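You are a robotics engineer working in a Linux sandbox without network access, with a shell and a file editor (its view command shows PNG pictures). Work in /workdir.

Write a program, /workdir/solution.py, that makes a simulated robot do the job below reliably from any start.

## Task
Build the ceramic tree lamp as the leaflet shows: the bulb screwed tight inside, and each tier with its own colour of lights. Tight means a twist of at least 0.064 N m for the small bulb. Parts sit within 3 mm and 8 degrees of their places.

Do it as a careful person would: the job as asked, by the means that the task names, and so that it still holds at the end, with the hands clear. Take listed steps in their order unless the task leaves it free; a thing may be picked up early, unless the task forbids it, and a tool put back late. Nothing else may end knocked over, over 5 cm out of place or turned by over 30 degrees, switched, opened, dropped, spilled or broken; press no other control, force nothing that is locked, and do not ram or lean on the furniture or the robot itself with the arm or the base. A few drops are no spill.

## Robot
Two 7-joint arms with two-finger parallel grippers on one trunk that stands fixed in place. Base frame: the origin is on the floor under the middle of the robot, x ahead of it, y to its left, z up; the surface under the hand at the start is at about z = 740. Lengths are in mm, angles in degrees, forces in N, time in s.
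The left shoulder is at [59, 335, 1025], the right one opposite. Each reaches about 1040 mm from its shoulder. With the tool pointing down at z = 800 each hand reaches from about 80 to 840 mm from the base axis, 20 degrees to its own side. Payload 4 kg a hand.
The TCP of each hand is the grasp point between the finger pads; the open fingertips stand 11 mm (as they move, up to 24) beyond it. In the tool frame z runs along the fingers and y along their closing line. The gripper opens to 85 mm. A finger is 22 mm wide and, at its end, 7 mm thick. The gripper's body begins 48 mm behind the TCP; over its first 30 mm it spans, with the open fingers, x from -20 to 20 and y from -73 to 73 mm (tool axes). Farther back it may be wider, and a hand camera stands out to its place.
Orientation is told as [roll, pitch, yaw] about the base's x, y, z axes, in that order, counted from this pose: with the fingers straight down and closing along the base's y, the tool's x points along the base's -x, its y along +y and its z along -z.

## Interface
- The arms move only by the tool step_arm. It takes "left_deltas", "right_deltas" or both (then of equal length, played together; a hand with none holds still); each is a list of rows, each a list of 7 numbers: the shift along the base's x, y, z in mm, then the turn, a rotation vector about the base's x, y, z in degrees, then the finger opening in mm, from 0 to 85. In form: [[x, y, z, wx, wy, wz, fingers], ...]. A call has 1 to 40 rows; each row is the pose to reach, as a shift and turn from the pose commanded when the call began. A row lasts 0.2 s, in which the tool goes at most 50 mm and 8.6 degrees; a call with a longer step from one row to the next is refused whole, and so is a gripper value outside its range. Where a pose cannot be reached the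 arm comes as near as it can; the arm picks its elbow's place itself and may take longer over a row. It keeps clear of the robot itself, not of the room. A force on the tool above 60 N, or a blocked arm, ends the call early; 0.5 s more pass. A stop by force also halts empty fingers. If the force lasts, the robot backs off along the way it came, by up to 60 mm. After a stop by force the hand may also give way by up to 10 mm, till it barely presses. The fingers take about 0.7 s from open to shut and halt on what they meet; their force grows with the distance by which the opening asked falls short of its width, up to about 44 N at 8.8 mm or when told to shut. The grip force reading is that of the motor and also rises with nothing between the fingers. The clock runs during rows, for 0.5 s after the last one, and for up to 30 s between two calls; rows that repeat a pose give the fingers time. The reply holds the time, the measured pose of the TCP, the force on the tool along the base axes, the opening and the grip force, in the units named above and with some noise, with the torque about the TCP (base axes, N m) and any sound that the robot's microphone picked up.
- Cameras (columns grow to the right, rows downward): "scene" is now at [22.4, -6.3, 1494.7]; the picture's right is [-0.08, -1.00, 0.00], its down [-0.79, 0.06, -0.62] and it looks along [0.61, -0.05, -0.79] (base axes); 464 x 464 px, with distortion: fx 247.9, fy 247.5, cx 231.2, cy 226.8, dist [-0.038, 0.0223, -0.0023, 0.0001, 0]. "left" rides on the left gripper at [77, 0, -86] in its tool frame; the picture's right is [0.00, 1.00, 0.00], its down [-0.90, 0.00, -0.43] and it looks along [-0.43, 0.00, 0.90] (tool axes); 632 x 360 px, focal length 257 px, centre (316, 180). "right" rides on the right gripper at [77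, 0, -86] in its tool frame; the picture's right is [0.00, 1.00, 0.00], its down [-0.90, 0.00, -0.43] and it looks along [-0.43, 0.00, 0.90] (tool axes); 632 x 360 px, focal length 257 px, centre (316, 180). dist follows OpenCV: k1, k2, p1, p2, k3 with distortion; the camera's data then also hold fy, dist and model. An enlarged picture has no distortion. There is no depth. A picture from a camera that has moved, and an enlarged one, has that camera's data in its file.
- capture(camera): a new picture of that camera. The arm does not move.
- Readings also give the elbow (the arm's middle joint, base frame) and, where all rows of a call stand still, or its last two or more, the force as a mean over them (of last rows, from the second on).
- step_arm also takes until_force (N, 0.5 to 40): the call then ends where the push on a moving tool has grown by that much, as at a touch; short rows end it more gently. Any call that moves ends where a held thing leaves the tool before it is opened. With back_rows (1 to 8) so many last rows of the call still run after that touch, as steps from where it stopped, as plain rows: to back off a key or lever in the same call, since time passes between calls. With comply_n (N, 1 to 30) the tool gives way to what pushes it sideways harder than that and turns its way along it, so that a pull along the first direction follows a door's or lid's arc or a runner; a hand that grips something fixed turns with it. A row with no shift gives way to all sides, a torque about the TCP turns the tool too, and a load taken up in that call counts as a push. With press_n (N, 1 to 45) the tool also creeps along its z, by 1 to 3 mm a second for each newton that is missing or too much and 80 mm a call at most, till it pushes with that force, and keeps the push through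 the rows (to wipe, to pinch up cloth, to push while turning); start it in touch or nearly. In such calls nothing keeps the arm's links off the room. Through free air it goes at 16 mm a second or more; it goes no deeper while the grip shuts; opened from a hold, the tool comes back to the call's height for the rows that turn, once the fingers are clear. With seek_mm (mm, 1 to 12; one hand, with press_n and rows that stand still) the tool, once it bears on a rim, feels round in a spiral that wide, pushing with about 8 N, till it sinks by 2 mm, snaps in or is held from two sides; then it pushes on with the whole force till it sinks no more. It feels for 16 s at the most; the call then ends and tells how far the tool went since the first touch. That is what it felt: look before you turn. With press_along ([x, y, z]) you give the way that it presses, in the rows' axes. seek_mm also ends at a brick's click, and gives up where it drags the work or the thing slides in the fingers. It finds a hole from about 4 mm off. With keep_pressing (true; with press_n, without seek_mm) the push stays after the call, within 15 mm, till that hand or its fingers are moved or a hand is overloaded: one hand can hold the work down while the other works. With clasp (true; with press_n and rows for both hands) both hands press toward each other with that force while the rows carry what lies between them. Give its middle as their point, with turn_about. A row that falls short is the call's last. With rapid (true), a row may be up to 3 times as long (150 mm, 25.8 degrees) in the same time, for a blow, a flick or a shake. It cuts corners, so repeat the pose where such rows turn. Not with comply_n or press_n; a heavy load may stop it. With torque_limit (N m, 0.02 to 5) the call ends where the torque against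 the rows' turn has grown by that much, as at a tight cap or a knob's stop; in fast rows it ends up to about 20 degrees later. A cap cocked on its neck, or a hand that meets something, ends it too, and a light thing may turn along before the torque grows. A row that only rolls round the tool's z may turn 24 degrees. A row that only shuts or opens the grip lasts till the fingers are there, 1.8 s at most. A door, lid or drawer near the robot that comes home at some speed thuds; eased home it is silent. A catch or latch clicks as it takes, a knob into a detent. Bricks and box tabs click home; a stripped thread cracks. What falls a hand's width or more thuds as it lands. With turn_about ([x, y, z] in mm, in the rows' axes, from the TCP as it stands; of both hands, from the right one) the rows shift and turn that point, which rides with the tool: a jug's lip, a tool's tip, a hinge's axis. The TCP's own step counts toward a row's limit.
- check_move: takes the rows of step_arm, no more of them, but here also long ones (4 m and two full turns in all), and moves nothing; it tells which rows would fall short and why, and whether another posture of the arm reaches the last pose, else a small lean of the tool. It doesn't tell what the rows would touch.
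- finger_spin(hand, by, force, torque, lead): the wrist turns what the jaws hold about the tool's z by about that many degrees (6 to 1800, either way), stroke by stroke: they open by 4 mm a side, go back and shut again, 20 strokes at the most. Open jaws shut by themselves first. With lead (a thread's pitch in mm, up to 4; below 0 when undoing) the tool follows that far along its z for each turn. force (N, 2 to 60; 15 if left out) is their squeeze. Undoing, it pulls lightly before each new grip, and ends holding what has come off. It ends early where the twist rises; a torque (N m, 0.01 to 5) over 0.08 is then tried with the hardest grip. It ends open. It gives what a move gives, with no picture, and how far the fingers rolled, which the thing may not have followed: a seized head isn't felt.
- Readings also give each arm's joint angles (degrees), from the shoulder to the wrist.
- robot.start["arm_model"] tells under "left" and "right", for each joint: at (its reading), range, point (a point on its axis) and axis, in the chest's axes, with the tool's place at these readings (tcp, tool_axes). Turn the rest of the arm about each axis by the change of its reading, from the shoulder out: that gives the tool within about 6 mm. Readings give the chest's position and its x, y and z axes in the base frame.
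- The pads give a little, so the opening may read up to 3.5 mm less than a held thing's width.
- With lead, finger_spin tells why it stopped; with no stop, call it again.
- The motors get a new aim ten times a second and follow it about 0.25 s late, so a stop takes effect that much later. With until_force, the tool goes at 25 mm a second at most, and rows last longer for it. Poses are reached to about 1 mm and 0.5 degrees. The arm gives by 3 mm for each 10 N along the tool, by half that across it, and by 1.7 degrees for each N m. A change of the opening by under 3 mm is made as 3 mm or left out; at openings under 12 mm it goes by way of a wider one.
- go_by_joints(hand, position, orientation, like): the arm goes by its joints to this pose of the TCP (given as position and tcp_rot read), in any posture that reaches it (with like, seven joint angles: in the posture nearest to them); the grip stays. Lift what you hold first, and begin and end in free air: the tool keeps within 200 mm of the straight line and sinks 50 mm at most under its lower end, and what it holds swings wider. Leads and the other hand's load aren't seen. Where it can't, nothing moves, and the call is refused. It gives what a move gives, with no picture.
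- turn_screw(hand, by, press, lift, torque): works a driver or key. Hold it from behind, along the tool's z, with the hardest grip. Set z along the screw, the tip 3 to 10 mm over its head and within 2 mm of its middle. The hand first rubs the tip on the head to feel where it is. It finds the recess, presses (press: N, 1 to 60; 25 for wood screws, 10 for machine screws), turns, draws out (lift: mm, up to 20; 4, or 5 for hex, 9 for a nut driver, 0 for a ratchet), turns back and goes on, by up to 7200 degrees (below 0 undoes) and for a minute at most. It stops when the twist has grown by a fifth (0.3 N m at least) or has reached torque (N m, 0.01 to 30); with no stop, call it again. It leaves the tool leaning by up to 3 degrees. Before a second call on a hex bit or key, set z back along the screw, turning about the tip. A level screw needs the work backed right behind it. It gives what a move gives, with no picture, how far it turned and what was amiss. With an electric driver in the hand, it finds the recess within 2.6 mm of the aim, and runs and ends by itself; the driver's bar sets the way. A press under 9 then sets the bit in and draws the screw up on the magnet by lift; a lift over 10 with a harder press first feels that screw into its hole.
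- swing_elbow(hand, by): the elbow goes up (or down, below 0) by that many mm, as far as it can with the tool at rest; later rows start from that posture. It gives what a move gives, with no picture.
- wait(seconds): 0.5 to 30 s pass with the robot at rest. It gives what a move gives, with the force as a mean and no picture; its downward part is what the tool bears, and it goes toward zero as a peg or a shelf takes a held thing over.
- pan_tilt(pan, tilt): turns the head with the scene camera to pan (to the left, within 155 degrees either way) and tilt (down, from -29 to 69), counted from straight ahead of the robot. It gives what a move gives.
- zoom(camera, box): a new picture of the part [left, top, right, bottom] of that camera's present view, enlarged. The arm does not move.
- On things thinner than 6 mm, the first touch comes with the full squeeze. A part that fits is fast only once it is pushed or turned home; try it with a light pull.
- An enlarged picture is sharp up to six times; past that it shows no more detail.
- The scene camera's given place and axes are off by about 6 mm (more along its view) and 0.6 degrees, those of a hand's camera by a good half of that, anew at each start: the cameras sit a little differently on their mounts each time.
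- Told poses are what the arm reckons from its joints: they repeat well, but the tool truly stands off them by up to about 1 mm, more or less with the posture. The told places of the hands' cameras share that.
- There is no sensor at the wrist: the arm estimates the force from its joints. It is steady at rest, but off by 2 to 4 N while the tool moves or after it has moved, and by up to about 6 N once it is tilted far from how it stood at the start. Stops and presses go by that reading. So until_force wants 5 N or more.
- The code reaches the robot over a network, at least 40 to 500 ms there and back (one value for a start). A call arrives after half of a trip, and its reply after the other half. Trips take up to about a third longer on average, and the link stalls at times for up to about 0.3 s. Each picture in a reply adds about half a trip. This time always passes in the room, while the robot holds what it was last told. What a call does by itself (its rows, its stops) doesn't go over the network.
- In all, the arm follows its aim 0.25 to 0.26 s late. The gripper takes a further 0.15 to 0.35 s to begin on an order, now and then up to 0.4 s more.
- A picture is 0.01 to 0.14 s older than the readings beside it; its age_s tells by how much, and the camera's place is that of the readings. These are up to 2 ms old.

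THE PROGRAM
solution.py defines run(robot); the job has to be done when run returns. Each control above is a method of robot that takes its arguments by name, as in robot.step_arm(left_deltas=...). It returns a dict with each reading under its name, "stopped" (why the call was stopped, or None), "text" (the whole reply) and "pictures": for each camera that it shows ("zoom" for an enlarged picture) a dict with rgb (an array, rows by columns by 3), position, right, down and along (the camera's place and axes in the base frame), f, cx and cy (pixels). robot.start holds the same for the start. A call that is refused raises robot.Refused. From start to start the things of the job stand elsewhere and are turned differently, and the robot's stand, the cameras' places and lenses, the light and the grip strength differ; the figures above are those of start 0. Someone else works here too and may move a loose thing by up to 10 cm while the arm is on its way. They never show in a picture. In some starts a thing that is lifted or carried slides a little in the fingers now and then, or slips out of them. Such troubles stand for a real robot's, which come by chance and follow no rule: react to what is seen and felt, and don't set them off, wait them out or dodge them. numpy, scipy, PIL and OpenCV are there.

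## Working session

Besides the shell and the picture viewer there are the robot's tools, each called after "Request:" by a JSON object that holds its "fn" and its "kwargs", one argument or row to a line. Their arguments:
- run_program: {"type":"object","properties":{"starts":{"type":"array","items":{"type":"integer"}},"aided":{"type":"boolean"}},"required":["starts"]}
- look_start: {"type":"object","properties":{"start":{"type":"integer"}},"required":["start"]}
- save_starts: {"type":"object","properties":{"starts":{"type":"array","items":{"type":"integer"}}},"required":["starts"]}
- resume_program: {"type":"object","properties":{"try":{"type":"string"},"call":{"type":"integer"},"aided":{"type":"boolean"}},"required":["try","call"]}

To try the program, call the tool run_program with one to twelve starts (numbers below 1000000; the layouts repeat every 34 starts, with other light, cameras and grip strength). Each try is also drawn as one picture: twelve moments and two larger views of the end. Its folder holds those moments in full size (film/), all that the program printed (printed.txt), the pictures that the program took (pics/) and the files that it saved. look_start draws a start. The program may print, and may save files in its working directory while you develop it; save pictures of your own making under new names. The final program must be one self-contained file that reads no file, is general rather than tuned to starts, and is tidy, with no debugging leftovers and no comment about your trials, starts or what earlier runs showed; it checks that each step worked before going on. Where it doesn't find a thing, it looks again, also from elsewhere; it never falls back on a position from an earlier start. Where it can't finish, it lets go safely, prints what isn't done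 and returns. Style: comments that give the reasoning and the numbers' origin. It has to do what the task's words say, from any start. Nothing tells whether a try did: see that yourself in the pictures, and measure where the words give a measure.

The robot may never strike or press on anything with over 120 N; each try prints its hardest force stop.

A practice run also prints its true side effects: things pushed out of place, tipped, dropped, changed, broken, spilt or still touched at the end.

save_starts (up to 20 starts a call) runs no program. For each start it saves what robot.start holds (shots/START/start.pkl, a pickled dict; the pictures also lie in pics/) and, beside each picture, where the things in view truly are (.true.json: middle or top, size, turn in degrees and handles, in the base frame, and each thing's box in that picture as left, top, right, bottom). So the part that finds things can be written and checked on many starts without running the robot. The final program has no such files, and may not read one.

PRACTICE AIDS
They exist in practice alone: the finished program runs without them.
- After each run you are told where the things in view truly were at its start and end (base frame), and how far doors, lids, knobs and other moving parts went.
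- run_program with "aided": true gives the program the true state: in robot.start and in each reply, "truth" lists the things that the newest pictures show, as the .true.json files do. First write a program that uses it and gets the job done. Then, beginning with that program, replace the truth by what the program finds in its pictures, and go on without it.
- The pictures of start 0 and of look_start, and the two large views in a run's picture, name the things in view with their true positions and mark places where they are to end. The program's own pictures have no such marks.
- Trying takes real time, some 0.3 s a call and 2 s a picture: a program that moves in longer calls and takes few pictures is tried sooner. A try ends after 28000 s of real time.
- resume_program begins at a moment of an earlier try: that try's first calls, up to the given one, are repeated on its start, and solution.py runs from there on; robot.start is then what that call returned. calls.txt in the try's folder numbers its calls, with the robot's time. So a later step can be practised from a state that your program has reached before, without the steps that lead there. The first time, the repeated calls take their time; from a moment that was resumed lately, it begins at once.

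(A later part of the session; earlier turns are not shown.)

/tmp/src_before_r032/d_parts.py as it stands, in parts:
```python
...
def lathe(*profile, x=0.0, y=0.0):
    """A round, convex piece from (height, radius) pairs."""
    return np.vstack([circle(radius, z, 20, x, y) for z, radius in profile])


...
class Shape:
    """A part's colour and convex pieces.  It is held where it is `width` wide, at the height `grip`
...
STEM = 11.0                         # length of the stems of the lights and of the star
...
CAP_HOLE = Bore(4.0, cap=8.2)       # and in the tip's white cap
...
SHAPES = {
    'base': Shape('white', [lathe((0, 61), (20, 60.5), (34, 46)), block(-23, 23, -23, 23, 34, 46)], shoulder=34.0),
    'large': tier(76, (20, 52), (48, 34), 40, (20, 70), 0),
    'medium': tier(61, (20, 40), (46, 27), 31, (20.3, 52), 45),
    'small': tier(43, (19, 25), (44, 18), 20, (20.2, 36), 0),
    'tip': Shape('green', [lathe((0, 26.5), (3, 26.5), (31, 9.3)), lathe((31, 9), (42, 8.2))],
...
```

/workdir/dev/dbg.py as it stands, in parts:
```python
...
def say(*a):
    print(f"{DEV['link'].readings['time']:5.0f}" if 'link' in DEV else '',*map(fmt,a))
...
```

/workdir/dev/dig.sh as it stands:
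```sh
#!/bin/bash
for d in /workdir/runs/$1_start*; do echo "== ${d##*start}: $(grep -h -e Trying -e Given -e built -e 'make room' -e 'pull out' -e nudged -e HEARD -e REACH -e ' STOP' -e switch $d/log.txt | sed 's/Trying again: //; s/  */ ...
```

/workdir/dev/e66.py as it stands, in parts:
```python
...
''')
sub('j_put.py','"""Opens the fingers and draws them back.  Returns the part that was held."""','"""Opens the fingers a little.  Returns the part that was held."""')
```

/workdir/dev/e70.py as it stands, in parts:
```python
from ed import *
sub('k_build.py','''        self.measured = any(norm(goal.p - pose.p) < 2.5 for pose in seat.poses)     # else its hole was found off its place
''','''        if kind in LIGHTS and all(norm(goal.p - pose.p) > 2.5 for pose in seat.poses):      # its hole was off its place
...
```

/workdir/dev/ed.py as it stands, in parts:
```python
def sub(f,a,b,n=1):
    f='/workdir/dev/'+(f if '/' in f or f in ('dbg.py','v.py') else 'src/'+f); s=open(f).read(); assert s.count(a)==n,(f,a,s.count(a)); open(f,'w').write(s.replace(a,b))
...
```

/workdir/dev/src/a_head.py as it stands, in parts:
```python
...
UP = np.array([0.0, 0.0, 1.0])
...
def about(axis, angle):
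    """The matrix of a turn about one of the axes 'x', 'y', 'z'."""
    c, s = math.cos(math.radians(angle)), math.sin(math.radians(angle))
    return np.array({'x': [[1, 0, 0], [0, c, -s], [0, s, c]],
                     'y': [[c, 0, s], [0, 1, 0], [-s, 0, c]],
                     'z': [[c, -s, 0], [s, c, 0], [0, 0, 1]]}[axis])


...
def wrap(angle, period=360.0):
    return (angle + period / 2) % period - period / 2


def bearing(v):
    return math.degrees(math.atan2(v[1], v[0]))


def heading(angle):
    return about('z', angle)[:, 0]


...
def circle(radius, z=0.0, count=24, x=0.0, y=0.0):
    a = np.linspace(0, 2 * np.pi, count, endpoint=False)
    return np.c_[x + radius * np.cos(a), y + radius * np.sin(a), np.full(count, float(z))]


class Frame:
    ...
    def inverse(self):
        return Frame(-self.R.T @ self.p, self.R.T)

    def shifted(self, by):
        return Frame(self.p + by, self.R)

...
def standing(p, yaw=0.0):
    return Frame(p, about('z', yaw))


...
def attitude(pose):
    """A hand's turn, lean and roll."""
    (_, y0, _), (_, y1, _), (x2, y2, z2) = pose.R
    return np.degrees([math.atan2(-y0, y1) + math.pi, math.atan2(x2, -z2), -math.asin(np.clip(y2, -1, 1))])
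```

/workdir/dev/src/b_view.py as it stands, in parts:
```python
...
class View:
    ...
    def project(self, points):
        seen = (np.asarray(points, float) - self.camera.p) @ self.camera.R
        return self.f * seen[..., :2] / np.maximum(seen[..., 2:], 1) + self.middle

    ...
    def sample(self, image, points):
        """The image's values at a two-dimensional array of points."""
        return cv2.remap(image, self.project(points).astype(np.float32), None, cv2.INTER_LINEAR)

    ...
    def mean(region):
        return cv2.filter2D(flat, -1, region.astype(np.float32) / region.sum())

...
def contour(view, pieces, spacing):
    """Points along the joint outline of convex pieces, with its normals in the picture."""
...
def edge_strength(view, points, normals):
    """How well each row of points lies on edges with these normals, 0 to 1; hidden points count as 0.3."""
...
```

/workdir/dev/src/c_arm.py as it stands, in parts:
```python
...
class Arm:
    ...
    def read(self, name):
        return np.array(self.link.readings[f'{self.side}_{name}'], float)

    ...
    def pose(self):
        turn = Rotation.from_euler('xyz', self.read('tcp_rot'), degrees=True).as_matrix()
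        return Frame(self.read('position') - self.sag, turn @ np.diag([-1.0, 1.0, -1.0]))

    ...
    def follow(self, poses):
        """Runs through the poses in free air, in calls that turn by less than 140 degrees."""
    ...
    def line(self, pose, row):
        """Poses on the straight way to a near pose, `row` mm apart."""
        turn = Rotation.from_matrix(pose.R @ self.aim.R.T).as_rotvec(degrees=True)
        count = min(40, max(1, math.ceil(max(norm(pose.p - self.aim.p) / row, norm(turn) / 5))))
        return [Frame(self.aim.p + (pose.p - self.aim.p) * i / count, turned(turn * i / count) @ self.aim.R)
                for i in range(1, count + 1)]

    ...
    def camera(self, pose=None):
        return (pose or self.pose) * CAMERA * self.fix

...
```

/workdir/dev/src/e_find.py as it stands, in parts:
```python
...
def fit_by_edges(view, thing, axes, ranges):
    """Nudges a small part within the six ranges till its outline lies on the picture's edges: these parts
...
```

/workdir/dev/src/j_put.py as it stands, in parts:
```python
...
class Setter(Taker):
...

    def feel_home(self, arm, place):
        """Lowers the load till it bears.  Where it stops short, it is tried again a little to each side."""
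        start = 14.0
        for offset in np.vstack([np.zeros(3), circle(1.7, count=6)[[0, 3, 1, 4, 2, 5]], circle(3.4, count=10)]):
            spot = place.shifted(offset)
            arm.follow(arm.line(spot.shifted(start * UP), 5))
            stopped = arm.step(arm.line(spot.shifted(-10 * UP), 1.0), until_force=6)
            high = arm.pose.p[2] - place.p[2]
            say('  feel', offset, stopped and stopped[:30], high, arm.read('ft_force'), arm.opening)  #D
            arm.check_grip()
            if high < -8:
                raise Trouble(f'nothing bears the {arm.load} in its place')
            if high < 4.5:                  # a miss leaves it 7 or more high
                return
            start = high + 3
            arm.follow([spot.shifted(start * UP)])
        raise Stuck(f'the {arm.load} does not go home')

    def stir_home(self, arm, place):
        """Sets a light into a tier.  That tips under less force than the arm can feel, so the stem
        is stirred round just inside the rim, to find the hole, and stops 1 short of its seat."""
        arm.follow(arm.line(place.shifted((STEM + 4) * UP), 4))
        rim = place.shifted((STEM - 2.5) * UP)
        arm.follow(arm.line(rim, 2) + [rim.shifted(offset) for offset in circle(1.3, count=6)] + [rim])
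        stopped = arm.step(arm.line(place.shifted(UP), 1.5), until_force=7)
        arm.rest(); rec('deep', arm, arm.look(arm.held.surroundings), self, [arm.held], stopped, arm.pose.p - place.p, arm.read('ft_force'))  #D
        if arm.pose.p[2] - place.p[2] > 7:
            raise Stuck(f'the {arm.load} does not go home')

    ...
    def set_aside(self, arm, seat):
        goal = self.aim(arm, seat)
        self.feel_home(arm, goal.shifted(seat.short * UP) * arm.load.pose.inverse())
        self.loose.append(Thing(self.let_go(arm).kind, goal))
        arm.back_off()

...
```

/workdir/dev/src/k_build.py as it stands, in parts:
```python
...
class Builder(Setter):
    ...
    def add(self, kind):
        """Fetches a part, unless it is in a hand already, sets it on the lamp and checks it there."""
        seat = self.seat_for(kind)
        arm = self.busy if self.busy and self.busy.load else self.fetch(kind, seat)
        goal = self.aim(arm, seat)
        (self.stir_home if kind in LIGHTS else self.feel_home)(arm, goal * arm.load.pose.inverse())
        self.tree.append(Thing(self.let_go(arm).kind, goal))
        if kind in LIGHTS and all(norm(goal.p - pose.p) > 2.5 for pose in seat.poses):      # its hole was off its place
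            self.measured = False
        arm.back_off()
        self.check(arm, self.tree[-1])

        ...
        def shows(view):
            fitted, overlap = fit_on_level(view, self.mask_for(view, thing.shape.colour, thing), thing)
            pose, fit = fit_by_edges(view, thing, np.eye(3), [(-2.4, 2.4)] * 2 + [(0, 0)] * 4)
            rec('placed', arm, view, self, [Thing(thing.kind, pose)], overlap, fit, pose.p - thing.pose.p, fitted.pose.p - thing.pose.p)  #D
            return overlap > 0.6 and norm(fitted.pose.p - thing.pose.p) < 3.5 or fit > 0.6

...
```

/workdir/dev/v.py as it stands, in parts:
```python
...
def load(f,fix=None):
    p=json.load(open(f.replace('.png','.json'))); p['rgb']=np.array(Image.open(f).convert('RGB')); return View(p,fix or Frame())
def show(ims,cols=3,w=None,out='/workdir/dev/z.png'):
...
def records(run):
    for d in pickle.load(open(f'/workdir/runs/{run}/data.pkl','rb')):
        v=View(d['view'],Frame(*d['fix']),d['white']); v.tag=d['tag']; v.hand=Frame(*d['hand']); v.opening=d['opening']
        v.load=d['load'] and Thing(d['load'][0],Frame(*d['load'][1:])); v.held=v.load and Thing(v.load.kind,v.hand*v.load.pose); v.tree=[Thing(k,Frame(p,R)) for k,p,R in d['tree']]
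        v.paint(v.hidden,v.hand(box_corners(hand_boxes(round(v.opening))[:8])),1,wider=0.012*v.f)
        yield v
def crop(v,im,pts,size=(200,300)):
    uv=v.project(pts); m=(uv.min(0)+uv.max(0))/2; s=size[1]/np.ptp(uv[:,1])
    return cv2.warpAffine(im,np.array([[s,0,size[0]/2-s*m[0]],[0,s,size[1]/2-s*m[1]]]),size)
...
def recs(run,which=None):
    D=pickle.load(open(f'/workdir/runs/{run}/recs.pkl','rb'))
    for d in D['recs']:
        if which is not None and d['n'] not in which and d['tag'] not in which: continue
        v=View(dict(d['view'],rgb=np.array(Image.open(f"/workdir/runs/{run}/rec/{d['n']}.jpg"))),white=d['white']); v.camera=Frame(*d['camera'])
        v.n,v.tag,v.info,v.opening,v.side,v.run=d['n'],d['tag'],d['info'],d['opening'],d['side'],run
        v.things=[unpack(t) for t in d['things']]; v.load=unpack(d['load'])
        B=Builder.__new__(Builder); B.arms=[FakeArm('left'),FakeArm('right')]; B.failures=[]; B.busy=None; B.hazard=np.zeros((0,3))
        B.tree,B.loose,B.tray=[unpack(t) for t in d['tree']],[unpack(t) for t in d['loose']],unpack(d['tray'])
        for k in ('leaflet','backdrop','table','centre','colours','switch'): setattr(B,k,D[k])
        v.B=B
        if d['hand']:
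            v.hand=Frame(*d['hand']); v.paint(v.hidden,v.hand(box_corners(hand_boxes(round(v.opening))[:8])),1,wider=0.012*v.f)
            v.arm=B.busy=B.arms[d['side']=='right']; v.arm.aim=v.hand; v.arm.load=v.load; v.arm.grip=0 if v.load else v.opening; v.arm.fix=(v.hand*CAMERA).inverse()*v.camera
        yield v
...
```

View /workdir/dev/z.png

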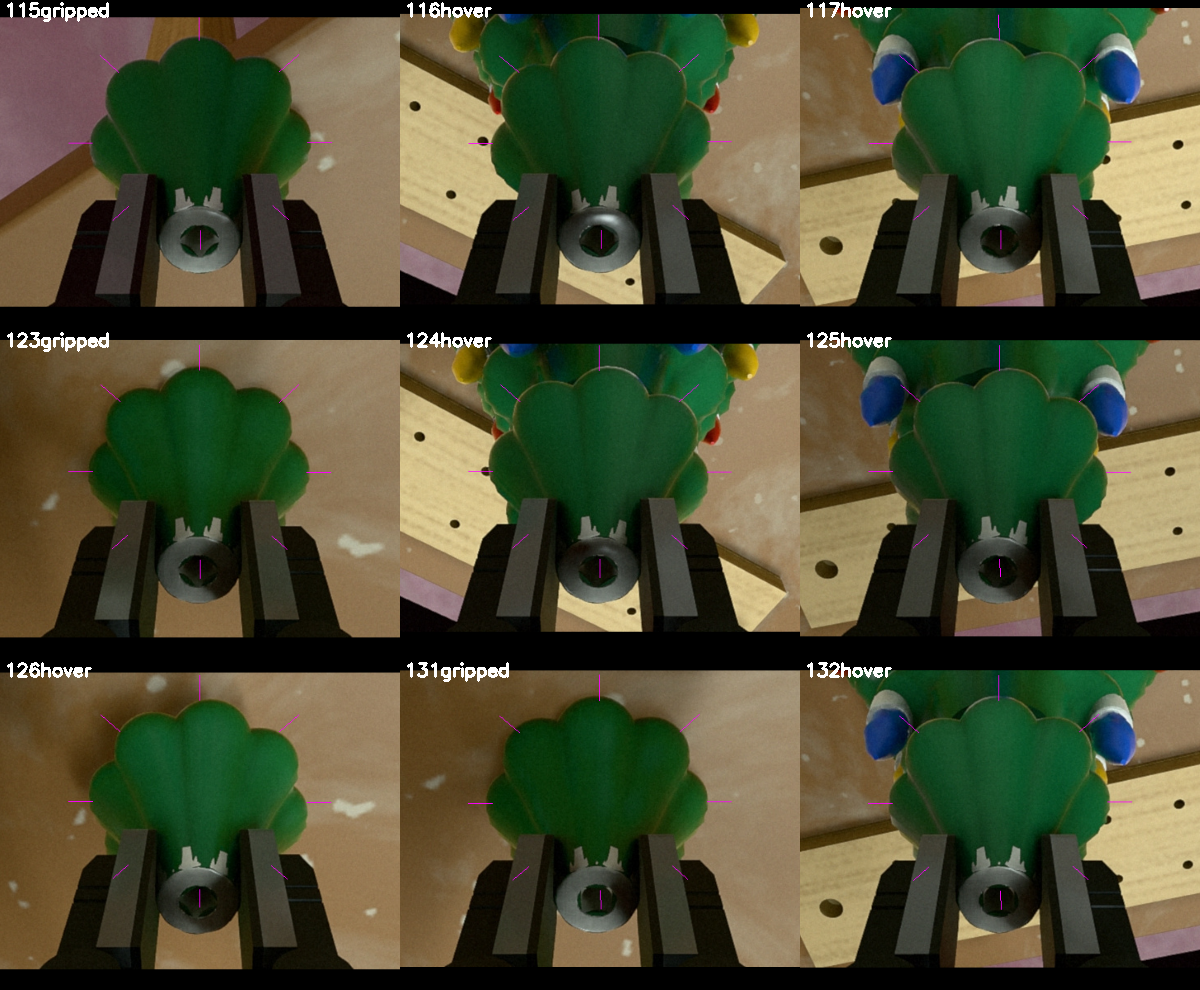

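```bash
cd /workdir/dev; cat > t84.py <<'E'
from v import *
import os,re
def marks(v,pose):
    # white marks between the lobes, seen between the fingers
    toward=bearing(v.camera.p-pose.p)-pose.yaw
    ang=toward+np.arange(-45,45,1.0)
    pts=np.array([[ (9.3+(31-z)*0.614)*heading(a)*.97+z*UP for a in ang] for z in (27,27.5,28,28.5,29)])
    r,g,b=v.channels
    lev=v.sample(r/(g+10),pose(pts)).mean(0)
    c=(lev-lev.mean())@np.exp(8j*np.radians(ang))
    return wrap(np.angle(c,deg=True)/8-22.5,45),abs(c)/90
out=[]
for run in sorted(os.listdir('/workdir/runs')):
    if not os.path.exists(f'/workdir/runs/{run}/recs.pkl') or run<'026': continue
    D=pickle.load(open(f'/workdir/runs/{run}/recs.pkl','rb'))
    ns=[d['n'] for d in D['recs'] if d['tag'] in('gripped','hover') and d['load'] and d['load'][0]=='tip']
    if not ns: continue
    row=[]
    for v in recs(run,ns):
        t=v.things[0]; m,s=marks(v,t.pose)
        row.append(f"{v.tag[0]}{m:+.1f}({s:.2f},{v.opening:.1f})")
        if v.tag=='gripped': row.insert(-1,f"| rel{abs(wrap(t.pose.yaw-v.hand.yaw,90)):.0f} lean{attitude(v.hand)[1]:.0f}")
    log=open(f'/workdir/runs/{run}/log.txt').read()
    seg=log[log.find('put tip'):]; seg=seg[:seg.find('step star')] if 'step star' in seg else seg
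    print(run[:3],run[9:],*row[:8],'feels',seg.count(' feel '))
E
python3 t84.py > /tmp/t84.txt; wc -l /tmp/t84.txt; grep "rel4" /tmp/t84.txt | cut -c1-150; echo; grep "rel[0-3] " /tmp/t84.txt | cut -c1-110 | tail -25
```

```text
54 /tmp/t84.txt
027 219 | rel45 lean24 g+11.6(0.02,18.1) h+13.0(0.02,18.1) feels 3
027 246 | rel45 lean16 g+7.4(0.00,17.9) h+2.6(0.01,17.9) feels 1
027 344 | rel45 lean24 g-1.7(0.03,18.0) h+2.2(0.04,18.0) feels 1
027 354 | rel45 lean16 g-16.4(0.01,18.0) h-4.6(0.01,18.0) feels 1
028 364 | rel45 lean24 g-4.4(0.02,18.0) h-5.3(0.02,18.0) feels 1
029 351 | rel45 lean0 g+3.5(0.01,18.1) h+16.3(0.00,18.1) feels 1
029 362 | rel45 lean0 g-1.0(0.03,18.0) h-3.2(0.01,18.0) feels 1
029 368 | rel45 lean16 g+19.9(0.03,17.9) h-2.2(0.01,17.9) feels 1
031 389 | rel45 lean24 g-2.1(0.01,18.0) feels 0
032 398 | rel45 lean24 g-1.4(0.01,18.1) h-4.7(0.02,18.1) feels 1
032 400 | rel45 lean16 g-12.9(0.03,18.0) h+5.8(0.01,18.0) feels 1
032 401 | rel45 lean-1 g-2.0(0.03,18.0) h-3.2(0.02,18.0) feels 1
032 402 | rel45 lean16 g-21.6(0.02,18.0) h-7.1(0.01,18.0) feels 1
032 408 | rel45 lean24 g-10.5(0.02,18.0) h-6.2(0.02,18.0) feels 1
036 411 | rel45 lean32 g-14.0(0.04,21.1) h+10.0(0.04,20.9) feels 1
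036 412 | rel45 lean24 g+0.1(0.02,17.8) h+6.9(0.03,17.8) feels 1
036 413 | rel45 lean16 g-4.6(0.01,17.9) h-5.5(0.01,17.9) feels 1
036 418 | rel45 lean4 g-9.5(0.01,18.0) h-2.5(0.02,18.0) feels 1
036 419 | rel45 lean0 g+3.4(0.01,18.1) h+2.3(0.01,18.1) h-0.2(0.01,18.1) h-21.6(0.00,17.8) | rel45 lean0 g+21.7(0.01,18.1) h-4.8(0.01,18.1) feels 71

028 361 | rel0 lean16 g-20.1(0.00,17.9) h-3.1(0.02,17.9) feels 1
028 363 | rel0 lean16 g+7.4(0.00,18.0) h-2.0(0.01,18.0) feels 1
028 365 | rel0 lean24 g-21.1(0.01,17.8) h+1.8(0.02,17.8) feels 1
029 341 | rel0 lean16 g+21.5(0.02,18.1) h-0.4(0.01,18.1) feels 1
029 342 | rel0 lean24 g+2.9(0.00,18.0) h-2.8(0.01,18.0) feels 1
029 349 | rel0 lean8 g+4.1(0.01,18.0) h-4.0(0.01,18.0) feels 1
029 370 | rel0 lean-0 g+1.7(0.00,17.8) h-2.8(0.01,17.8) feels 1
029 371 | rel0 lean8 g-6.5(0.01,17.9) h-2.4(0.02,17.9) feels 1
029 372 | rel0 lean24 g-6.7(0.02,18.1) h-1.2(0.01,18.1) feels 1
029 373 | rel0 lean16 g-16.9(0.02,18.0) h-7.2(0.01,18.0) feels 3
030 375 | rel0 lean16 g+20.4(0.02,17.8) h+7.9(0.00,17.8) feels 2
032 399 | rel0 lean24 g-14.4(0.01,17.9) h+2.5(0.03,17.9) feels 1
032 403 | rel0 lean8 g+2.3(0.01,17.9) h+6.9(0.00,17.9) feels 1
032 404 | rel0 lean0 g-0.8(0.00,17.9) h-1.0(0.01,17.9) feels 1
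032 405 | rel0 lean8 g-5.4(0.01,18.0) h-2.5(0.00,18.0) feels 1
032 406 | rel0 lean24 g-7.8(0.02,18.0) h-8.3(0.01,18.0) feels 1
032 407 | rel0 lean16 g-14.0(0.02,18.0) h-5.0(0.01,18.0) feels 1
032 409 | rel0 lean16 g+21.9(0.02,17.9) h-0.2(0.01,17.9) feels 1
036 410 | rel0 lean24 g+1.2(0.00,18.1) h+1.9(0.02,18.1) feels 1
036 414 | rel0 lean16 g-6.9(0.03,18.1) h-2.6(0.01,18.1) feels 1
036 415 | rel0 lean16 g-22.1(0.02,18.1) h-0.5(0.01,18.1) feels 1
036 416 | rel0 lean16 g+22.1(0.02,18.2) h-3.3(0.02,18.2) feels 1
036 417 | rel0 lean16 g+20.1(0.01,18.0) h-2.0(0.02,18.0) feels 1
036 420 | rel0 lean16 g-21.0(0.02,18.0) h-0.2(0.01,18.0) feels 1
036 421 | rel0 lean24 g-0.1(0.01,18.0) h+2.1(0.03,18.0) feels 1
```

```bash
cd /workdir/dev; grep -n "^def \|^class " src/b_view.py; sed -n '/^def contour/,/^def fit_outline/p;/^def edge_strength/,/^def [a-d,f-z]/p' src/b_view.py | head -70; sed -n '/^def grips/,/^def [a-f,h-z]/p' src/h_plan.py | head -50
```

```text
8:def white_of(rgb):
16:class View:
102:def plane_grid(frame, half, step):
109:def hole_map(view, image, grid, step, radius):
123:def dark_spots(view, image, frame, half, radius):
130:def fit_ring(view, frame, radius, dark_inside=True):
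153:def find_hole(view, frame, bore, within):
167:def fit_outline(view, mask, pieces, pose_of, spread):
206:def contour(view, pieces, spacing):
223:def edge_strength(view, points, normals):
232:def find_pattern(view, frame, half, bore, pattern, merit):
256:def blobs(mask, least):
263:def filled(mask):
def contour(view, pieces, spacing):
    """Points along the joint outline of convex pieces, with its normals in the picture."""
    hulls = [piece[cv2.convexHull(view.project(piece).astype(np.float32), returnPoints=False)[:, 0]] for piece in pieces]
    outlines = [view.project(hull).astype(np.float32) for hull in hulls]
    points, normals = [], []
    for hull, outline in zip(hulls, outlines):
        ring = np.vstack([hull, hull[:1]])
        length = np.r_[0, np.cumsum(np.linalg.norm(np.diff(view.project(ring), axis=0), axis=1))]
        steps = np.arange(0, length[-1], spacing * view.scale(hull[0]))
        here, ahead = (np.array([np.interp(steps + k, length, axis) for axis in ring.T]).T for k in (0, 1))
        for point, uv, onward in zip(here, view.project(here), view.project(ahead)):
            if all(cv2.pointPolygonTest(other, tuple(uv), True) < -1 for other in outlines if other is not outline):
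                points.append(point)
                normals.append(unit(onward - uv)[::-1] * (1, -1))
    return np.array(points), np.array(normals)


def edge_strength(view, points, normals):
def edge_strength(view, points, normals):
    """How well each row of points lies on edges with these normals, 0 to 1; hidden points count as 0.3."""
    """How well each row of points lies on edges with these normals, 0 to 1; hidden points count as 0.3."""
    along_u, along_v = (view.sample(slope, points) for slope in view.slopes)
    along_u, along_v = (view.sample(slope, points) for slope in view.slopes)
    across = np.linalg.norm(along_u * normals[:, :1] + along_v * normals[:, 1:], axis=-1)
    across = np.linalg.norm(along_u * normals[:, :1] + along_v * normals[:, 1:], axis=-1)
    along = np.linalg.norm(along_v * normals[:, :1] - along_u * normals[:, 1:], axis=-1)
    along = np.linalg.norm(along_v * normals[:, :1] - along_u * normals[:, 1:], axis=-1)
    strength = np.maximum(across - along, 0)
    strength = np.maximum(across - along, 0)
    return np.where(view.shows(points), strength / (strength + 0.06), 0.3).mean(-1)
    return np.where(view.shows(points), strength / (strength + 0.06), 0.3).mean(-1)




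def find_pattern(view, frame, half, bore, pattern, merit):
def find_pattern(view, frame, half, bore, pattern, merit):
    """Looks for a pattern of dark holes up to `half` from the frame, in its xy plane.  Of the
    poses that fit, the one with the most holes plus merit(pose) wins.  Returns it, fitted to the
    holes' exact middles, and those by their number in the pattern; or None and no holes."""
    spots = [fit_ring(view, standing(spot), bore.radius) for spot in dark_spots(view, view.pale, frame, half, bore.radius)]
    spots, apart = np.reshape([spot for spot in spots if spot is not None], (-1, 3)), cdist(pattern, pattern)
    pitch = apart[apart > 0].min()
    best, pose = 0, None
    for i, j in np.argwhere(abs(cdist(spots, spots) - pitch) < 1 + 0.04 * pitch):
        for k, m in np.argwhere(abs(apart - pitch) < 0.1) if i < j else ():
            R = about('z', bearing(spots[j] - spots[i]) - bearing(pattern[m] - pattern[k]))
            trial = Frame((spots[i] + spots[j] - R @ (pattern[k] + pattern[m])) / 2, R)
            value = np.exp(-(cdist(trial(pattern), spots).min(1) / 5) ** 2).sum()
            if value + 3 > best and (value := value + merit(trial)) > best:
                best, pose = value, trial
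    if pose is None:
        return None, {}
    holes = {k: find_hole(view, standing(p), bore, 5) for k, p in enumerate(pose(pattern))}
    holes = {k: p for k, p in holes.items() if p is not None}
    if len(holes) < 2:
        return None, {}
    return level_move(pattern[list(holes)], np.array(list(holes.values()))), holes


def blobs(mask, least):
    """The connected parts of a mask with at least that many pixels, as (u, v) lists, largest first."""
    count, labels, stats, _ = cv2.connectedComponentsWithStats(mask)
    large = sorted((i for i in range(1, count) if stats[i, 4] >= least), key=lambda i: -stats[i, 4])
    return [np.argwhere(labels == i)[:, ::-1] for i in large]


def filled(mask):
    """The mask without its holes."""
    outlines, _ = cv2.findContours(mask, cv2.RETR_EXTERNAL, cv2.CHAIN_APPROX_SIMPLE)
```

```bash
cd /workdir/dev; cat > t85.py <<'E'
from v import *
import os,re,time
lobes=[np.vstack([circle(r,z,20,*(out*heading(45*k))[:2]) for z,out,r in ((0,14.3,12.2),(3,14.3,12.2),(31,5,4.3))]) for k in range(8)]
SHAPES['tip']=Shape('green',lobes+[lathe((31, 9), (42, 8.2))],holes=np.array([42 * UP]), bore=CAP_HOLE, width=18.0, grip=37, depths=(6, 4), sides=8)
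ims=[]
for run in sorted(os.listdir('/workdir/runs')):
    if not os.path.exists(f'/workdir/runs/{run}/recs.pkl') or run<'026': continue
    D=pickle.load(open(f'/workdir/runs/{run}/recs.pkl','rb'))
    ns=[d['n'] for d in D['recs'] if d['tag'] in('gripped','hover') and d['load'] and d['load'][0]=='tip']
    if not ns: continue
    row=[]
    for v in recs(run,ns):
        t=v.things[0]; t0=time.time()
        pose,fit=fit_by_edges(v,t,about('z', attitude(v.hand)[0]),[(-.9,.9),(-.9,.9),(0,0),(0,0),(0,0),(-16,16)]) if 0 else (None,0)
        pts,nrm=contour(v,t.pieces,0.7); loc=t.pose.inverse()(pts); keep=v.shows(pts)&(loc[:,2]<5); loc,nrm=loc[keep],nrm[keep]
        yaws=np.arange(-20,21)
        sh=np.array([(0,0,z) for z in np.arange(-2,2.1,.4)])
        S=np.array([edge_strength(v,(t.pose*standing((0,0,0),y))(loc)+sh[:,None],nrm) for y in yaws])
        i,j=np.unravel_index(S.argmax(),S.shape); m,s=yaws[i],S[i,j]
        row.append(f"{v.tag[0]}{m:+d}({s:.2f},z{sh[j,2]:+.1f})")
        if v.tag=='gripped': row.insert(-1,f"| rel{abs(wrap(t.pose.yaw-v.hand.yaw,90)):.0f} lean{attitude(v.hand)[1]:.0f}")
        if v.tag=='hover' and (abs(m)>2 or s<.4):
            im=v.rgb.copy()
            for uv in v.project((t.pose*standing((0,0,0),m))(loc)+sh[j])[::2]: cv2.circle(im,tuple(uv.astype(int)),0,(255,0,255),1)
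            c=crop(v,im,t.pose(np.vstack([circle(30,0),circle(15,42)])),(300,250)); cv2.putText(c,f"{run[9:]} {m} {s:.2f}",(4,16),0,.6,(255,255,255),2); ims.append(c)
    log=open(f'/workdir/runs/{run}/log.txt').read()
    seg=log[log.find('put tip'):]; seg=seg[:seg.find('step star')] if 'step star' in seg else seg
    print(run[:3],run[9:],*row[:12],'feels',seg.count(' feel '))
show(ims[:20],5)
E
python3 t85.py > /tmp/t85.txt; grep "rel4" /tmp/t85.txt | cut -c1-250; echo; grep -v "rel4" /tmp/t85.txt | cut -c1-110
```

```text
027 219 | rel45 lean24 g+2(0.39,z-0.4) h+10(0.20,z+1.2) feels 3
027 246 | rel45 lean16 g-1(0.51,z-2.0) h+0(0.40,z+2.0) feels 1
027 344 | rel45 lean24 g+0(0.52,z+2.0) h+0(0.53,z+2.0) feels 1
027 354 | rel45 lean16 g+0(0.52,z+2.0) h-1(0.40,z+2.0) feels 1
028 364 | rel45 lean24 g-1(0.44,z+0.8) h-4(0.36,z+1.6) feels 1
029 351 | rel45 lean0 g+1(0.58,z-0.4) h+1(0.57,z+0.4) feels 1
029 362 | rel45 lean0 g+1(0.56,z-0.8) h+1(0.53,z-0.8) feels 1
029 368 | rel45 lean16 g+1(0.48,z-2.0) h+1(0.42,z-2.0) feels 1
031 389 | rel45 lean24 g+1(0.48,z+2.0) feels 0
032 398 | rel45 lean24 g+0(0.53,z+2.0) h+0(0.52,z+2.0) feels 1
032 400 | rel45 lean16 g-2(0.43,z-2.0) h+3(0.35,z-2.0) feels 1
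032 401 | rel45 lean-1 g+1(0.57,z-0.8) h+0(0.51,z-0.4) feels 1
032 402 | rel45 lean16 g-1(0.53,z-0.8) h-1(0.45,z-2.0) feels 1
032 408 | rel45 lean24 g-1(0.46,z+2.0) h-1(0.41,z+2.0) feels 1
036 411 | rel45 lean32 g+0(0.52,z+2.0) h+0(0.45,z+2.0) feels 1
036 412 | rel45 lean24 g+0(0.48,z+2.0) h-2(0.45,z+2.0) feels 1
036 413 | rel45 lean16 g+0(0.50,z-2.0) h+0(0.47,z-2.0) feels 1
036 418 | rel45 lean4 g+2(0.55,z-0.0) h+1(0.50,z-1.6) feels 1
036 419 | rel45 lean0 g+2(0.58,z-0.4) h+5(0.56,z-1.2) h+8(0.56,z+0.4) h+10(0.56,z+2.0) | rel45 lean0 g+1(0.61,z-0.0) h-7(0.55,z-0.8) h-7(0.53,z+0.8) h-8(0.58,z+2.0) | rel0 lean0 g+2(0.56,z-0.0) feels 71

027 230 | rel0 lean16 g+0(0.47,z-1.6) h+0(0.39,z-1.6) feels 1
027 346 | rel0 lean16 g+1(0.47,z-1.6) h-2(0.40,z-2.0) feels 1
027 350 | rel0 lean4 g+1(0.59,z-1.6) h+1(0.49,z-2.0) feels 1
027 352 | rel0 lean16 g-1(0.48,z-0.4) h+0(0.37,z-1.2) feels 1
027 356 | rel0 lean16 g-1(0.44,z-2.0) h-1(0.41,z-2.0) feels 1
028 347 | rel0 lean16 g+0(0.45,z-2.0) h-1(0.42,z+2.0) feels 1
028 357 | rel0 lean8 g+0(0.57,z-0.8) h-1(0.51,z-1.2) feels 1
028 358 | rel0 lean16 g+0(0.56,z-1.6) h+0(0.51,z+1.6) feels 1
028 359 | rel0 lean24 g+1(0.45,z+2.0) h-1(0.41,z+1.2) feels 1
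028 360 | rel0 lean25 g+0(0.50,z+2.0) h+1(0.48,z+2.0) feels 1
028 361 | rel0 lean16 g+0(0.52,z-1.6) h-2(0.52,z-2.0) feels 1
028 363 | rel0 lean16 g+0(0.54,z-2.0) h-1(0.51,z-2.0) feels 1
028 365 | rel0 lean24 g+0(0.53,z+2.0) h-1(0.45,z+2.0) feels 1
029 341 | rel0 lean16 g+1(0.54,z-2.0) h+0(0.52,z-2.0) feels 1
029 342 | rel0 lean24 g+0(0.50,z+2.0) h+2(0.35,z+2.0) feels 1
029 349 | rel0 lean8 g-1(0.51,z-1.6) h-1(0.47,z-2.0) feels 1
029 370 | rel0 lean-0 g+1(0.59,z-0.4) h+1(0.56,z-0.8) feels 1
029 371 | rel0 lean8 g+0(0.58,z-0.4) h+0(0.54,z-0.8) feels 1
029 372 | rel0 lean24 g+0(0.46,z+2.0) h+2(0.44,z+2.0) feels 1
029 373 | rel0 lean16 g+0(0.52,z-2.0) h-4(0.39,z-2.0) feels 3
030 375 | rel0 lean16 g+0(0.53,z-0.0) h-1(0.40,z-2.0) feels 2
032 399 | rel0 lean24 g+0(0.50,z+2.0) h+1(0.43,z+2.0) feels 1
032 403 | rel0 lean8 g+0(0.51,z-0.0) h-1(0.50,z-2.0) feels 1
032 404 | rel0 lean0 g+1(0.58,z-0.8) h+1(0.55,z-1.2) feels 1
032 405 | rel0 lean8 g+0(0.56,z-0.0) h+0(0.53,z-0.0) feels 1
032 406 | rel0 lean24 g-1(0.42,z+1.2) h+0(0.42,z+1.2) feels 1
032 407 | rel0 lean16 g+0(0.45,z+1.6) h+0(0.41,z-2.0) feels 1
032 409 | rel0 lean16 g+0(0.51,z-1.2) h+1(0.43,z-2.0) feels 1
036 410 | rel0 lean24 g+0(0.46,z+2.0) h+0(0.47,z+2.0) feels 1
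036 414 | rel0 lean16 g+0(0.56,z+0.8) h+0(0.40,z+0.8) feels 1
036 415 | rel0 lean16 g+0(0.54,z-2.0) h+0(0.55,z-2.0) feels 1
036 416 | rel0 lean16 g+0(0.52,z+2.0) h-1(0.47,z-2.0) feels 1
036 417 | rel0 lean16 g+1(0.46,z-2.0) h+1(0.48,z-2.0) feels 1
036 420 | rel0 lean16 g+0(0.48,z+2.0) h+0(0.36,z+2.0) feels 1
036 421 | rel0 lean24 g+0(0.46,z+2.0) h+0(0.52,z+2.0) feels 1
```

View /workdir/dev/z.png

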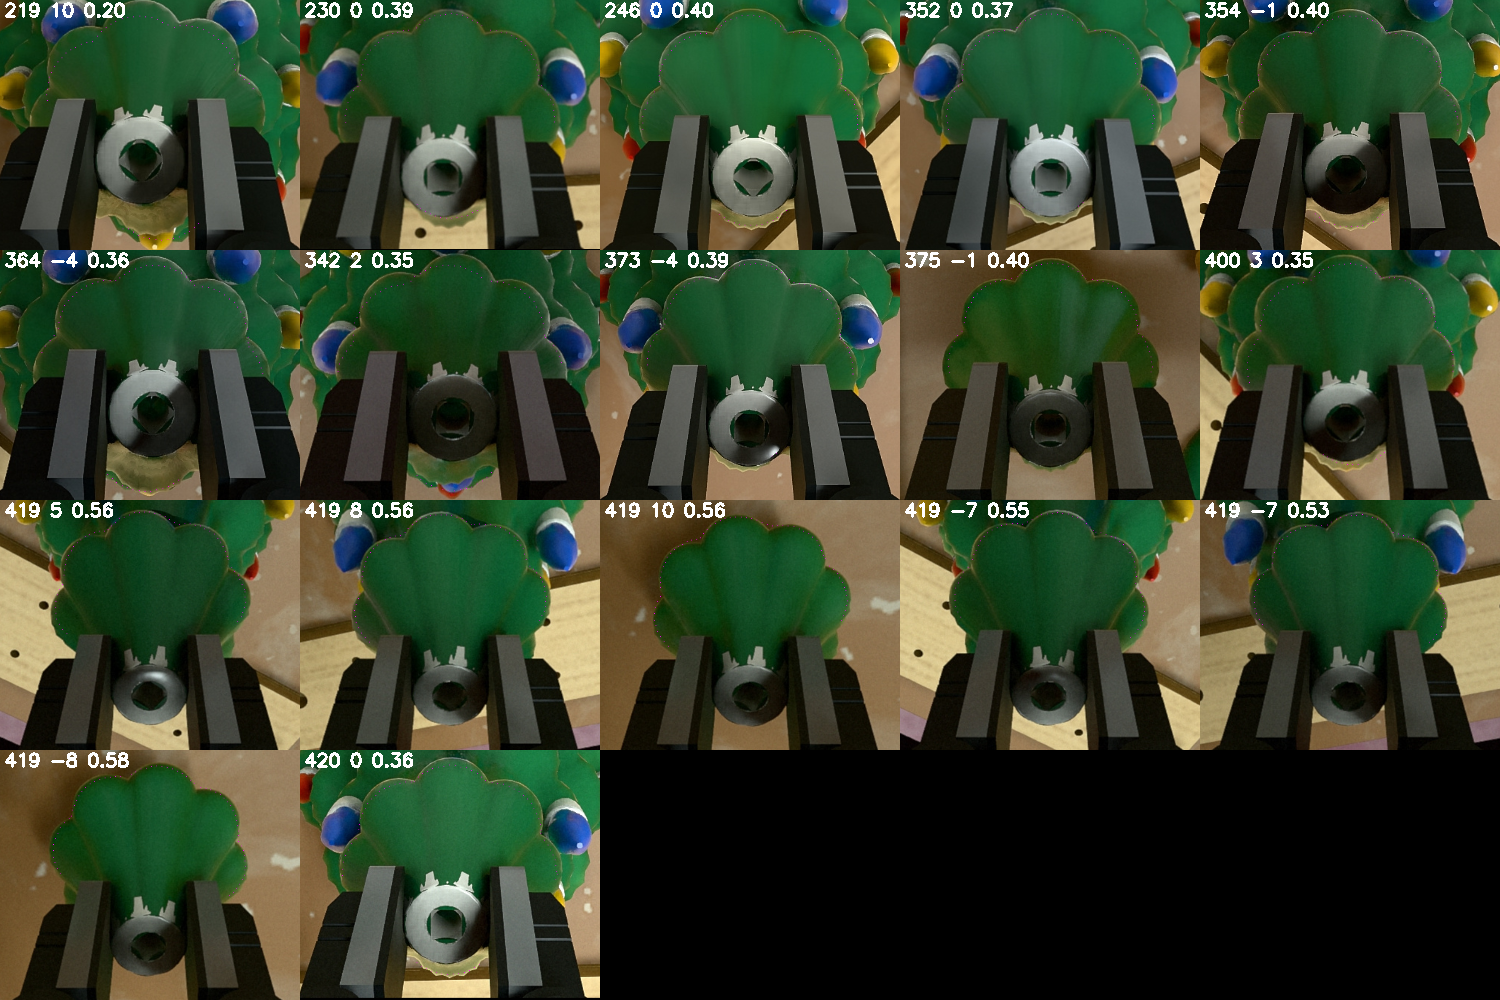

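```bash
cd /workdir/dev; cat > e72.py <<'E'
from ed import *
sub('j_put.py','''    def feel_home(self, arm, place):
        """Lowers the load till it bears.  Where it stops short, it is tried again a little to each side."""
        start = 14.0
        for offset in np.vstack([np.zeros(3), circle(1.7, count=6)[[0, 3, 1, 4, 2, 5]], circle(3.4, count=10)]):
            spot = place.shifted(offset)
''','''    def feel_home(self, arm, goal):
        """Lowers the load till it bears.  Where it stops short, it is tried again a little to each side.
        The tip is held by its round cap and may have turned in the fingers, so it is tried turned as well."""
        near, far = circle(1.7, count=6)[[0, 3, 1, 4, 2, 5]], circle(3.4, count=10)
        turns = (5, -5, 10, -10) if arm.load.kind == 'tip' else ()
        start = 14.0
        for trial in [goal, *(goal * standing((0, 0, 0), turn) for turn in turns), *map(goal.shifted, [*near, *far])]:
            spot = trial * arm.load.pose.inverse()
''')
sub('j_put.py','''            high = arm.pose.p[2] - place.p[2]
            say('  feel', offset, stopped''','''            high = arm.pose.p[2] - spot.p[2]
            say('  feel', trial.p - goal.p, wrap(trial.yaw - goal.yaw), stopped''')
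sub('j_put.py','''    def stir_home(self, arm, place):''','''    def stir_home(self, arm, goal):''')
sub('j_put.py','''        arm.follow(arm.line(place.shifted((STEM + 4) * UP), 4))
''','''        place = goal * arm.load.pose.inverse()
        arm.follow(arm.line(place.shifted((STEM + 4) * UP), 4))
''')
sub('j_put.py','''self.feel_home(arm, goal.shifted(seat.short * UP) * arm.load.pose.inverse())''','''self.feel_home(arm, goal.shifted(seat.short * UP))''')
sub('k_build.py','''self.feel_home)(arm, goal * arm.load.pose.inverse())''','''self.feel_home)(arm, goal)''')
E
python3 e72.py; grep -n "feel_home\|stir_home" src/*.py dbg.py drop*.py; cat res.sh; grep -n "feel" dig.sh; ./res.sh 036_start419 456; cat src/c_arm.py | sed -n 60,223p
```

```text
src/j_put.py:62:    def feel_home(self, arm, goal):
src/j_put.py:83:    def stir_home(self, arm, goal):
src/j_put.py:133:        self.feel_home(arm, goal.shifted(seat.short * UP))
src/k_build.py:187:        (self.stir_home if kind in LIGHTS else self.feel_home)(arm, goal)
#!/bin/bash
# res.sh RUN CALL [extra.py] : dev build that resumes from a checkpoint
cd /workdir; echo "RESUME='$(base64 -w0 runs/$1/cp/$2.pkl)'; RESUME_CALL=$2" > dev/_res.py; dev/build.sh dev/_res.py $3
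        self.fix = Frame()                  # true camera in the told one; see calibrate()
        self.white = None                   # the camera's colour cast, known once it is calibrated
        self.load = None                    # the thing in the fingers, with its pose in the tool frame
        self.lift_axes = np.eye(3)          # ahead, left and up, in the tool frame, when that was lifted
        self.lost = None                    # one that has slipped out, where it was last held

    def read(self, name):
        return np.array(self.link.readings[f'{self.side}_{name}'], float)

    @property
    def pose(self):
        turn = Rotation.from_euler('xyz', self.read('tcp_rot'), degrees=True).as_matrix()
        return Frame(self.read('position') - self.sag, turn @ np.diag([-1.0, 1.0, -1.0]))

    @property
    def opening(self):
        return float(self.read('grip_width'))

    @property
    def held(self):
        return Thing(self.load.kind, self.pose * self.load.pose)

    def outward(self, p):
        return bearing(np.asarray(p)[:2] - self.shoulder[:2])

    def elbow_for(self, wrist):
        """The elbow's highest place for this place of the wrist."""
        far, way = norm(wrist - self.shoulder), unit(wrist - self.shoulder)
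        along = (UPPER_ARM ** 2 - FOREARM ** 2 + far ** 2) / (2 * far)
        height = math.sqrt(max(UPPER_ARM ** 2 - along ** 2, 1.0))
        return self.shoulder + along * way + height * unit(UP - way[2] * way)

    def slack(self, pose):
        """How far the pose is, elbow up, from the nearest limit of the arm, in degrees or
        their like; below 0 it is not to be used.  The bounds keep 10 to 20 degrees off the
        joints' ends, and off the straight wrist and the plumb upper arm, where two joints would spin.
        The robot itself stops the wrist some 150 from the other shoulder."""
        wrist = pose.p - HAND_LENGTH * pose.R[:, 2]
        far = norm(wrist - self.shoulder)
        stretch = min(728 - far, (far - 275) / 2, (norm((wrist - self.shoulder)[:2]) - 150) / 2,
                      (norm(wrist - self.shoulder * (1, -1, 1)) - 200) / 2)
        if stretch < 0:
            return stretch
        elbow, out = self.elbow_for(wrist), self.outward(wrist)
        forearm, elbow_axis = unit(wrist - elbow), heading(out + 90)
        wrist_axis = unit(np.cross(forearm, pose.R[:, 2]))
        bend = angle_between(forearm, pose.R[:, 2])
        return min(stretch, 107 - bend, bend - 12, (105 - angle_between(elbow_axis, wrist_axis)) / 2,
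                   155 - angle_between(wrist_axis, -pose.R[:, 1]), 2 * (82 - angle_between(elbow - self.shoulder, heading(out))))

    def between(self, a, b, fineness=1):
        """Poses from a to b, a row (or a part of one) apart.  The camera never swings through the side that
        faces the shoulder, where the last joint has its ends."""
        ends = []
        for pose in (a, b):
            turn, lean, roll = attitude(pose)
            out = self.outward(pose.p - HAND_LENGTH * pose.R[:, 2])
            ends.append(np.r_[pose.p, out + wrap(turn - out), lean, roll])
        step = ends[1] - ends[0]
        count = max(1, math.ceil(fineness * max(norm(step[:3]) / 36, norm(step[3:]) / 7)))
        rows = [ends[0] + step * i / count for i in range(1, count)]
        return [tool_pose(r[:3], *r[3:]) for r in rows] + [b]

    def rows(self, poses):
        return [[*map(float, pose.p - self.aim.p),
                 *map(float, Rotation.from_matrix(pose.R @ self.aim.R.T).as_rotvec(degrees=True)),
                 float(self.grip)] for pose in poses]

    def step(self, poses, **options):
        """One call of step_arm.  Returns why it was stopped, or None."""
        reply = self.link.call('step_arm', **{self.side + '_deltas': self.rows(poses)}, **options)
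        pose = self.pose
        on_aim = norm(pose.p - poses[-1].p) < 2.5 or 'out of reach' not in reply['text']
        self.aim = poses[-1] if on_aim and not reply['stopped'] and 'press_n' not in options else pose
        return reply['stopped'] or (None if on_aim else 'out of reach')

    def follow(self, poses):
        """Runs through the poses in free air, in calls that turn by less than 140 degrees."""
        for first in range(0, len(poses), 18):
            stopped = self.step(poses[first:first + 18])
            if stopped:
                self.rest()
                self.check_grip()
                raise Trouble(f'the {self.side} arm stopped: {stopped}')

    def go(self, pose):
        self.follow(self.between(self.aim, pose))

    def line(self, pose, row):
        """Poses on the straight way to a near pose, `row` mm apart."""
        turn = Rotation.from_matrix(pose.R @ self.aim.R.T).as_rotvec(degrees=True)
        count = min(40, max(1, math.ceil(max(norm(pose.p - self.aim.p) / row, norm(turn) / 5))))
        return [Frame(self.aim.p + (pose.p - self.aim.p) * i / count, turned(turn * i / count) @ self.aim.R)
                for i in range(1, count + 1)]

    def fingers(self, opening):
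        self.grip = opening
        self.step([self.aim])

    def check_grip(self):
        if self.load and self.opening < 3.5:        # the thinnest place on any part is 5
            self.lost, self.load = self.held, None
            raise Trouble(f'the {self.lost} has slipped out')

    def back_off(self):
        self.follow(self.line(self.aim.shifted(-STANDOFF * self.aim.R[:, 2]), 8))

    def rest(self, seconds=0.5):
        self.link.call('wait', seconds=seconds)

    def raise_elbow(self):
        """The arm lets its elbow drift; a low one would sweep the table."""
        pose = self.pose
        sunk = self.elbow_for(pose.p - HAND_LENGTH * pose.R[:, 2])[2] - self.read('elbow')[2]
        if sunk > 60:
            self.link.call('swing_elbow', hand=self.side, by=float(sunk - 15))

    def straighten(self):
        """In free air: undoes a drift of the first and third joint against each other, which would end at their stops."""
        angles = self.read('joint angles')
        if angles[1] < 0 or abs(angles[2]) > 45:
            with contextlib.suppress(Trouble):
                self.link.call('go_by_joints', hand=self.side, position=self.read('position').tolist(),
                               orientation=self.read('tcp_rot').tolist(),
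                               like=[-self.sign * self.outward(self.aim.p), 20, 0, 100, 0, 80, 0])
                self.aim = self.pose
            say('straighten', self.side, angles, self.read('joint angles'))  #D

    def is_tangled(self):
        """Whether a joint is near its end.  A straight elbow only means a long reach."""
        low, high = np.array(self.link.robot.start['arm_model'][self.side]['range']).T
        angles = self.read('joint angles')
        return bool(np.delete(np.minimum(angles - low, high - angles), 3).min() < 5)

    def unwind(self, level):
        """Rises to that level and turns the last joint to the middle of its range."""
        self.step(self.line(self.aim.shifted(UP * max(0, level - self.aim.p[2])), 30))
        turn = -self.sign * self.read('joint angles')[6]
        self.follow([self.aim * Frame(R=about('z', part)) for part in np.linspace(0, turn, 25)[1:]])

    def camera(self, pose=None):
        return (pose or self.pose) * CAMERA * self.fix

    def pose_to_see(self, target, distance, turn, lean):
        """The pose that has the target 15 degrees above the picture's middle, clear of the fingers."""
        R = tool_pose((0, 0, 0), turn, lean).R
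        return Frame(target - R @ CAMERA(distance * unit(np.array([0, -0.27, 1.0]))), R)

    def look(self, points=None):
        """A picture, enlarged to these points as far as it stays sharp; without points, the whole view."""
        box = [0, 0, *PICTURE]
        if points is not None:
            seen = self.camera().inverse()(points)
            uv = self.focal * seen[:, :2] / np.maximum(seen[:, 2:], 1) + np.array(PICTURE) / 2
            low, high = np.clip(uv.min(0), 0, PICTURE), np.clip(uv.max(0), 0, PICTURE)
            half = np.array(PICTURE) / 2 * min(1.0, max(1 / 6, *((high - low) / PICTURE)))
            middle = np.clip((low + high) / 2, half, PICTURE - half)
            box = [int(round(v)) for v in (*(middle - half), *(middle + half))]
        picture = self.link.call('zoom', camera=self.side, box=box)['pictures']['zoom']
        view = View(dict(picture, position=picture['position'] - self.sag), self.fix, 1.0 if self.white is None else self.white)
        fingers = box_corners(hand_boxes(round(self.opening))[:8])
        view.paint(view.hidden, self.pose(fingers), 1, wider=0.012 * view.f)
        return view
```

Request:
{"fn": "resume_program", "kwargs": {
  "try": "036_start419",
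  "call": 456
}}

```text
start 419: the program ran to its end; ended at 1005 s after 61 calls; force stops 0; side effects: none; picture: runs/037_start419/film.png
truly, at the start (base frame, mm): lamp base middle [468.0, 267.0, 763.0], turned -92.0 degrees; large tree tier middle [523.0, 443.0, 770.0], turned -86.0 degrees; red twist light middle [466.0, 553.0, 758.0], turned 128.0 degrees; red twist light middle [597.0, 262.0, 758.0], turned 147.0 degrees; red twist light middle [291.0, 548.0, 758.0], turned 76.0 degrees; red twist light middle [258.0, 43.0, 758.0], turned -44.0 degrees; medium tree tier middle [497.0, 101.0, 769.0], turned -6.0 degrees; yellow twist light middle [398.0, 373.0, 758.0], turned -103.0 degrees; yellow twist light middle [247.0, 88.0, 758.0], turned 113.0 degrees; yellow twist light middle [275.0, 517.0, 758.0], turned 179.0 degrees; yellow twist light middle [255.0, 200.0, 758.0], turned 90.0 degrees; small tree tier middle [351.0, -4.0, 768.0], turned -84.0 degrees; blue twist light middle [290.0, -85.0, 758.0], turned 28.0 degrees; blue twist light middle [584.0, 213.0, 758.0], turned -156.0 degrees; blue twist light middle [439.0, -11.0, 758.0], turned -90.0 degrees; tree tip middle [374.0, 565.0, 761.0], turned 11.0 degrees
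truly, at the end (base frame, mm): lamp base middle [469.0, 268.0, 763.0], turned -103.0 degrees; large tree tier middle [468.0, 267.0, 804.0], turned -103.0 degrees; red twist light middle [400.0, 283.0, 801.0], turned 102.0 degrees; red twist light middle [452.0, 199.0, 801.0], turned 164.0 degrees; red twist light middle [536.0, 251.0, 801.0], turned 32.0 degrees; medium tree tier middle [468.0, 267.0, 851.0], turned -13.0 degrees; yellow twist light middle [424.0, 240.0, 849.0], turned -57.0 degrees; yellow twist light middle [511.0, 295.0, 849.0], turned 165.0 degrees; small tree tier middle [467.0, 267.0, 896.0], turned -102.0 degrees; blue twist light middle [503.0, 260.0, 895.0], turned -155.0 degrees; tree tip middle [467.0, 267.0, 933.0], turned -12.0 degrees; star middle [467.0, 268.0, 970.0], turned -103.0 degrees; small bulb middle [469.0, 268.0, 800.0], turned -99.0 degrees
```

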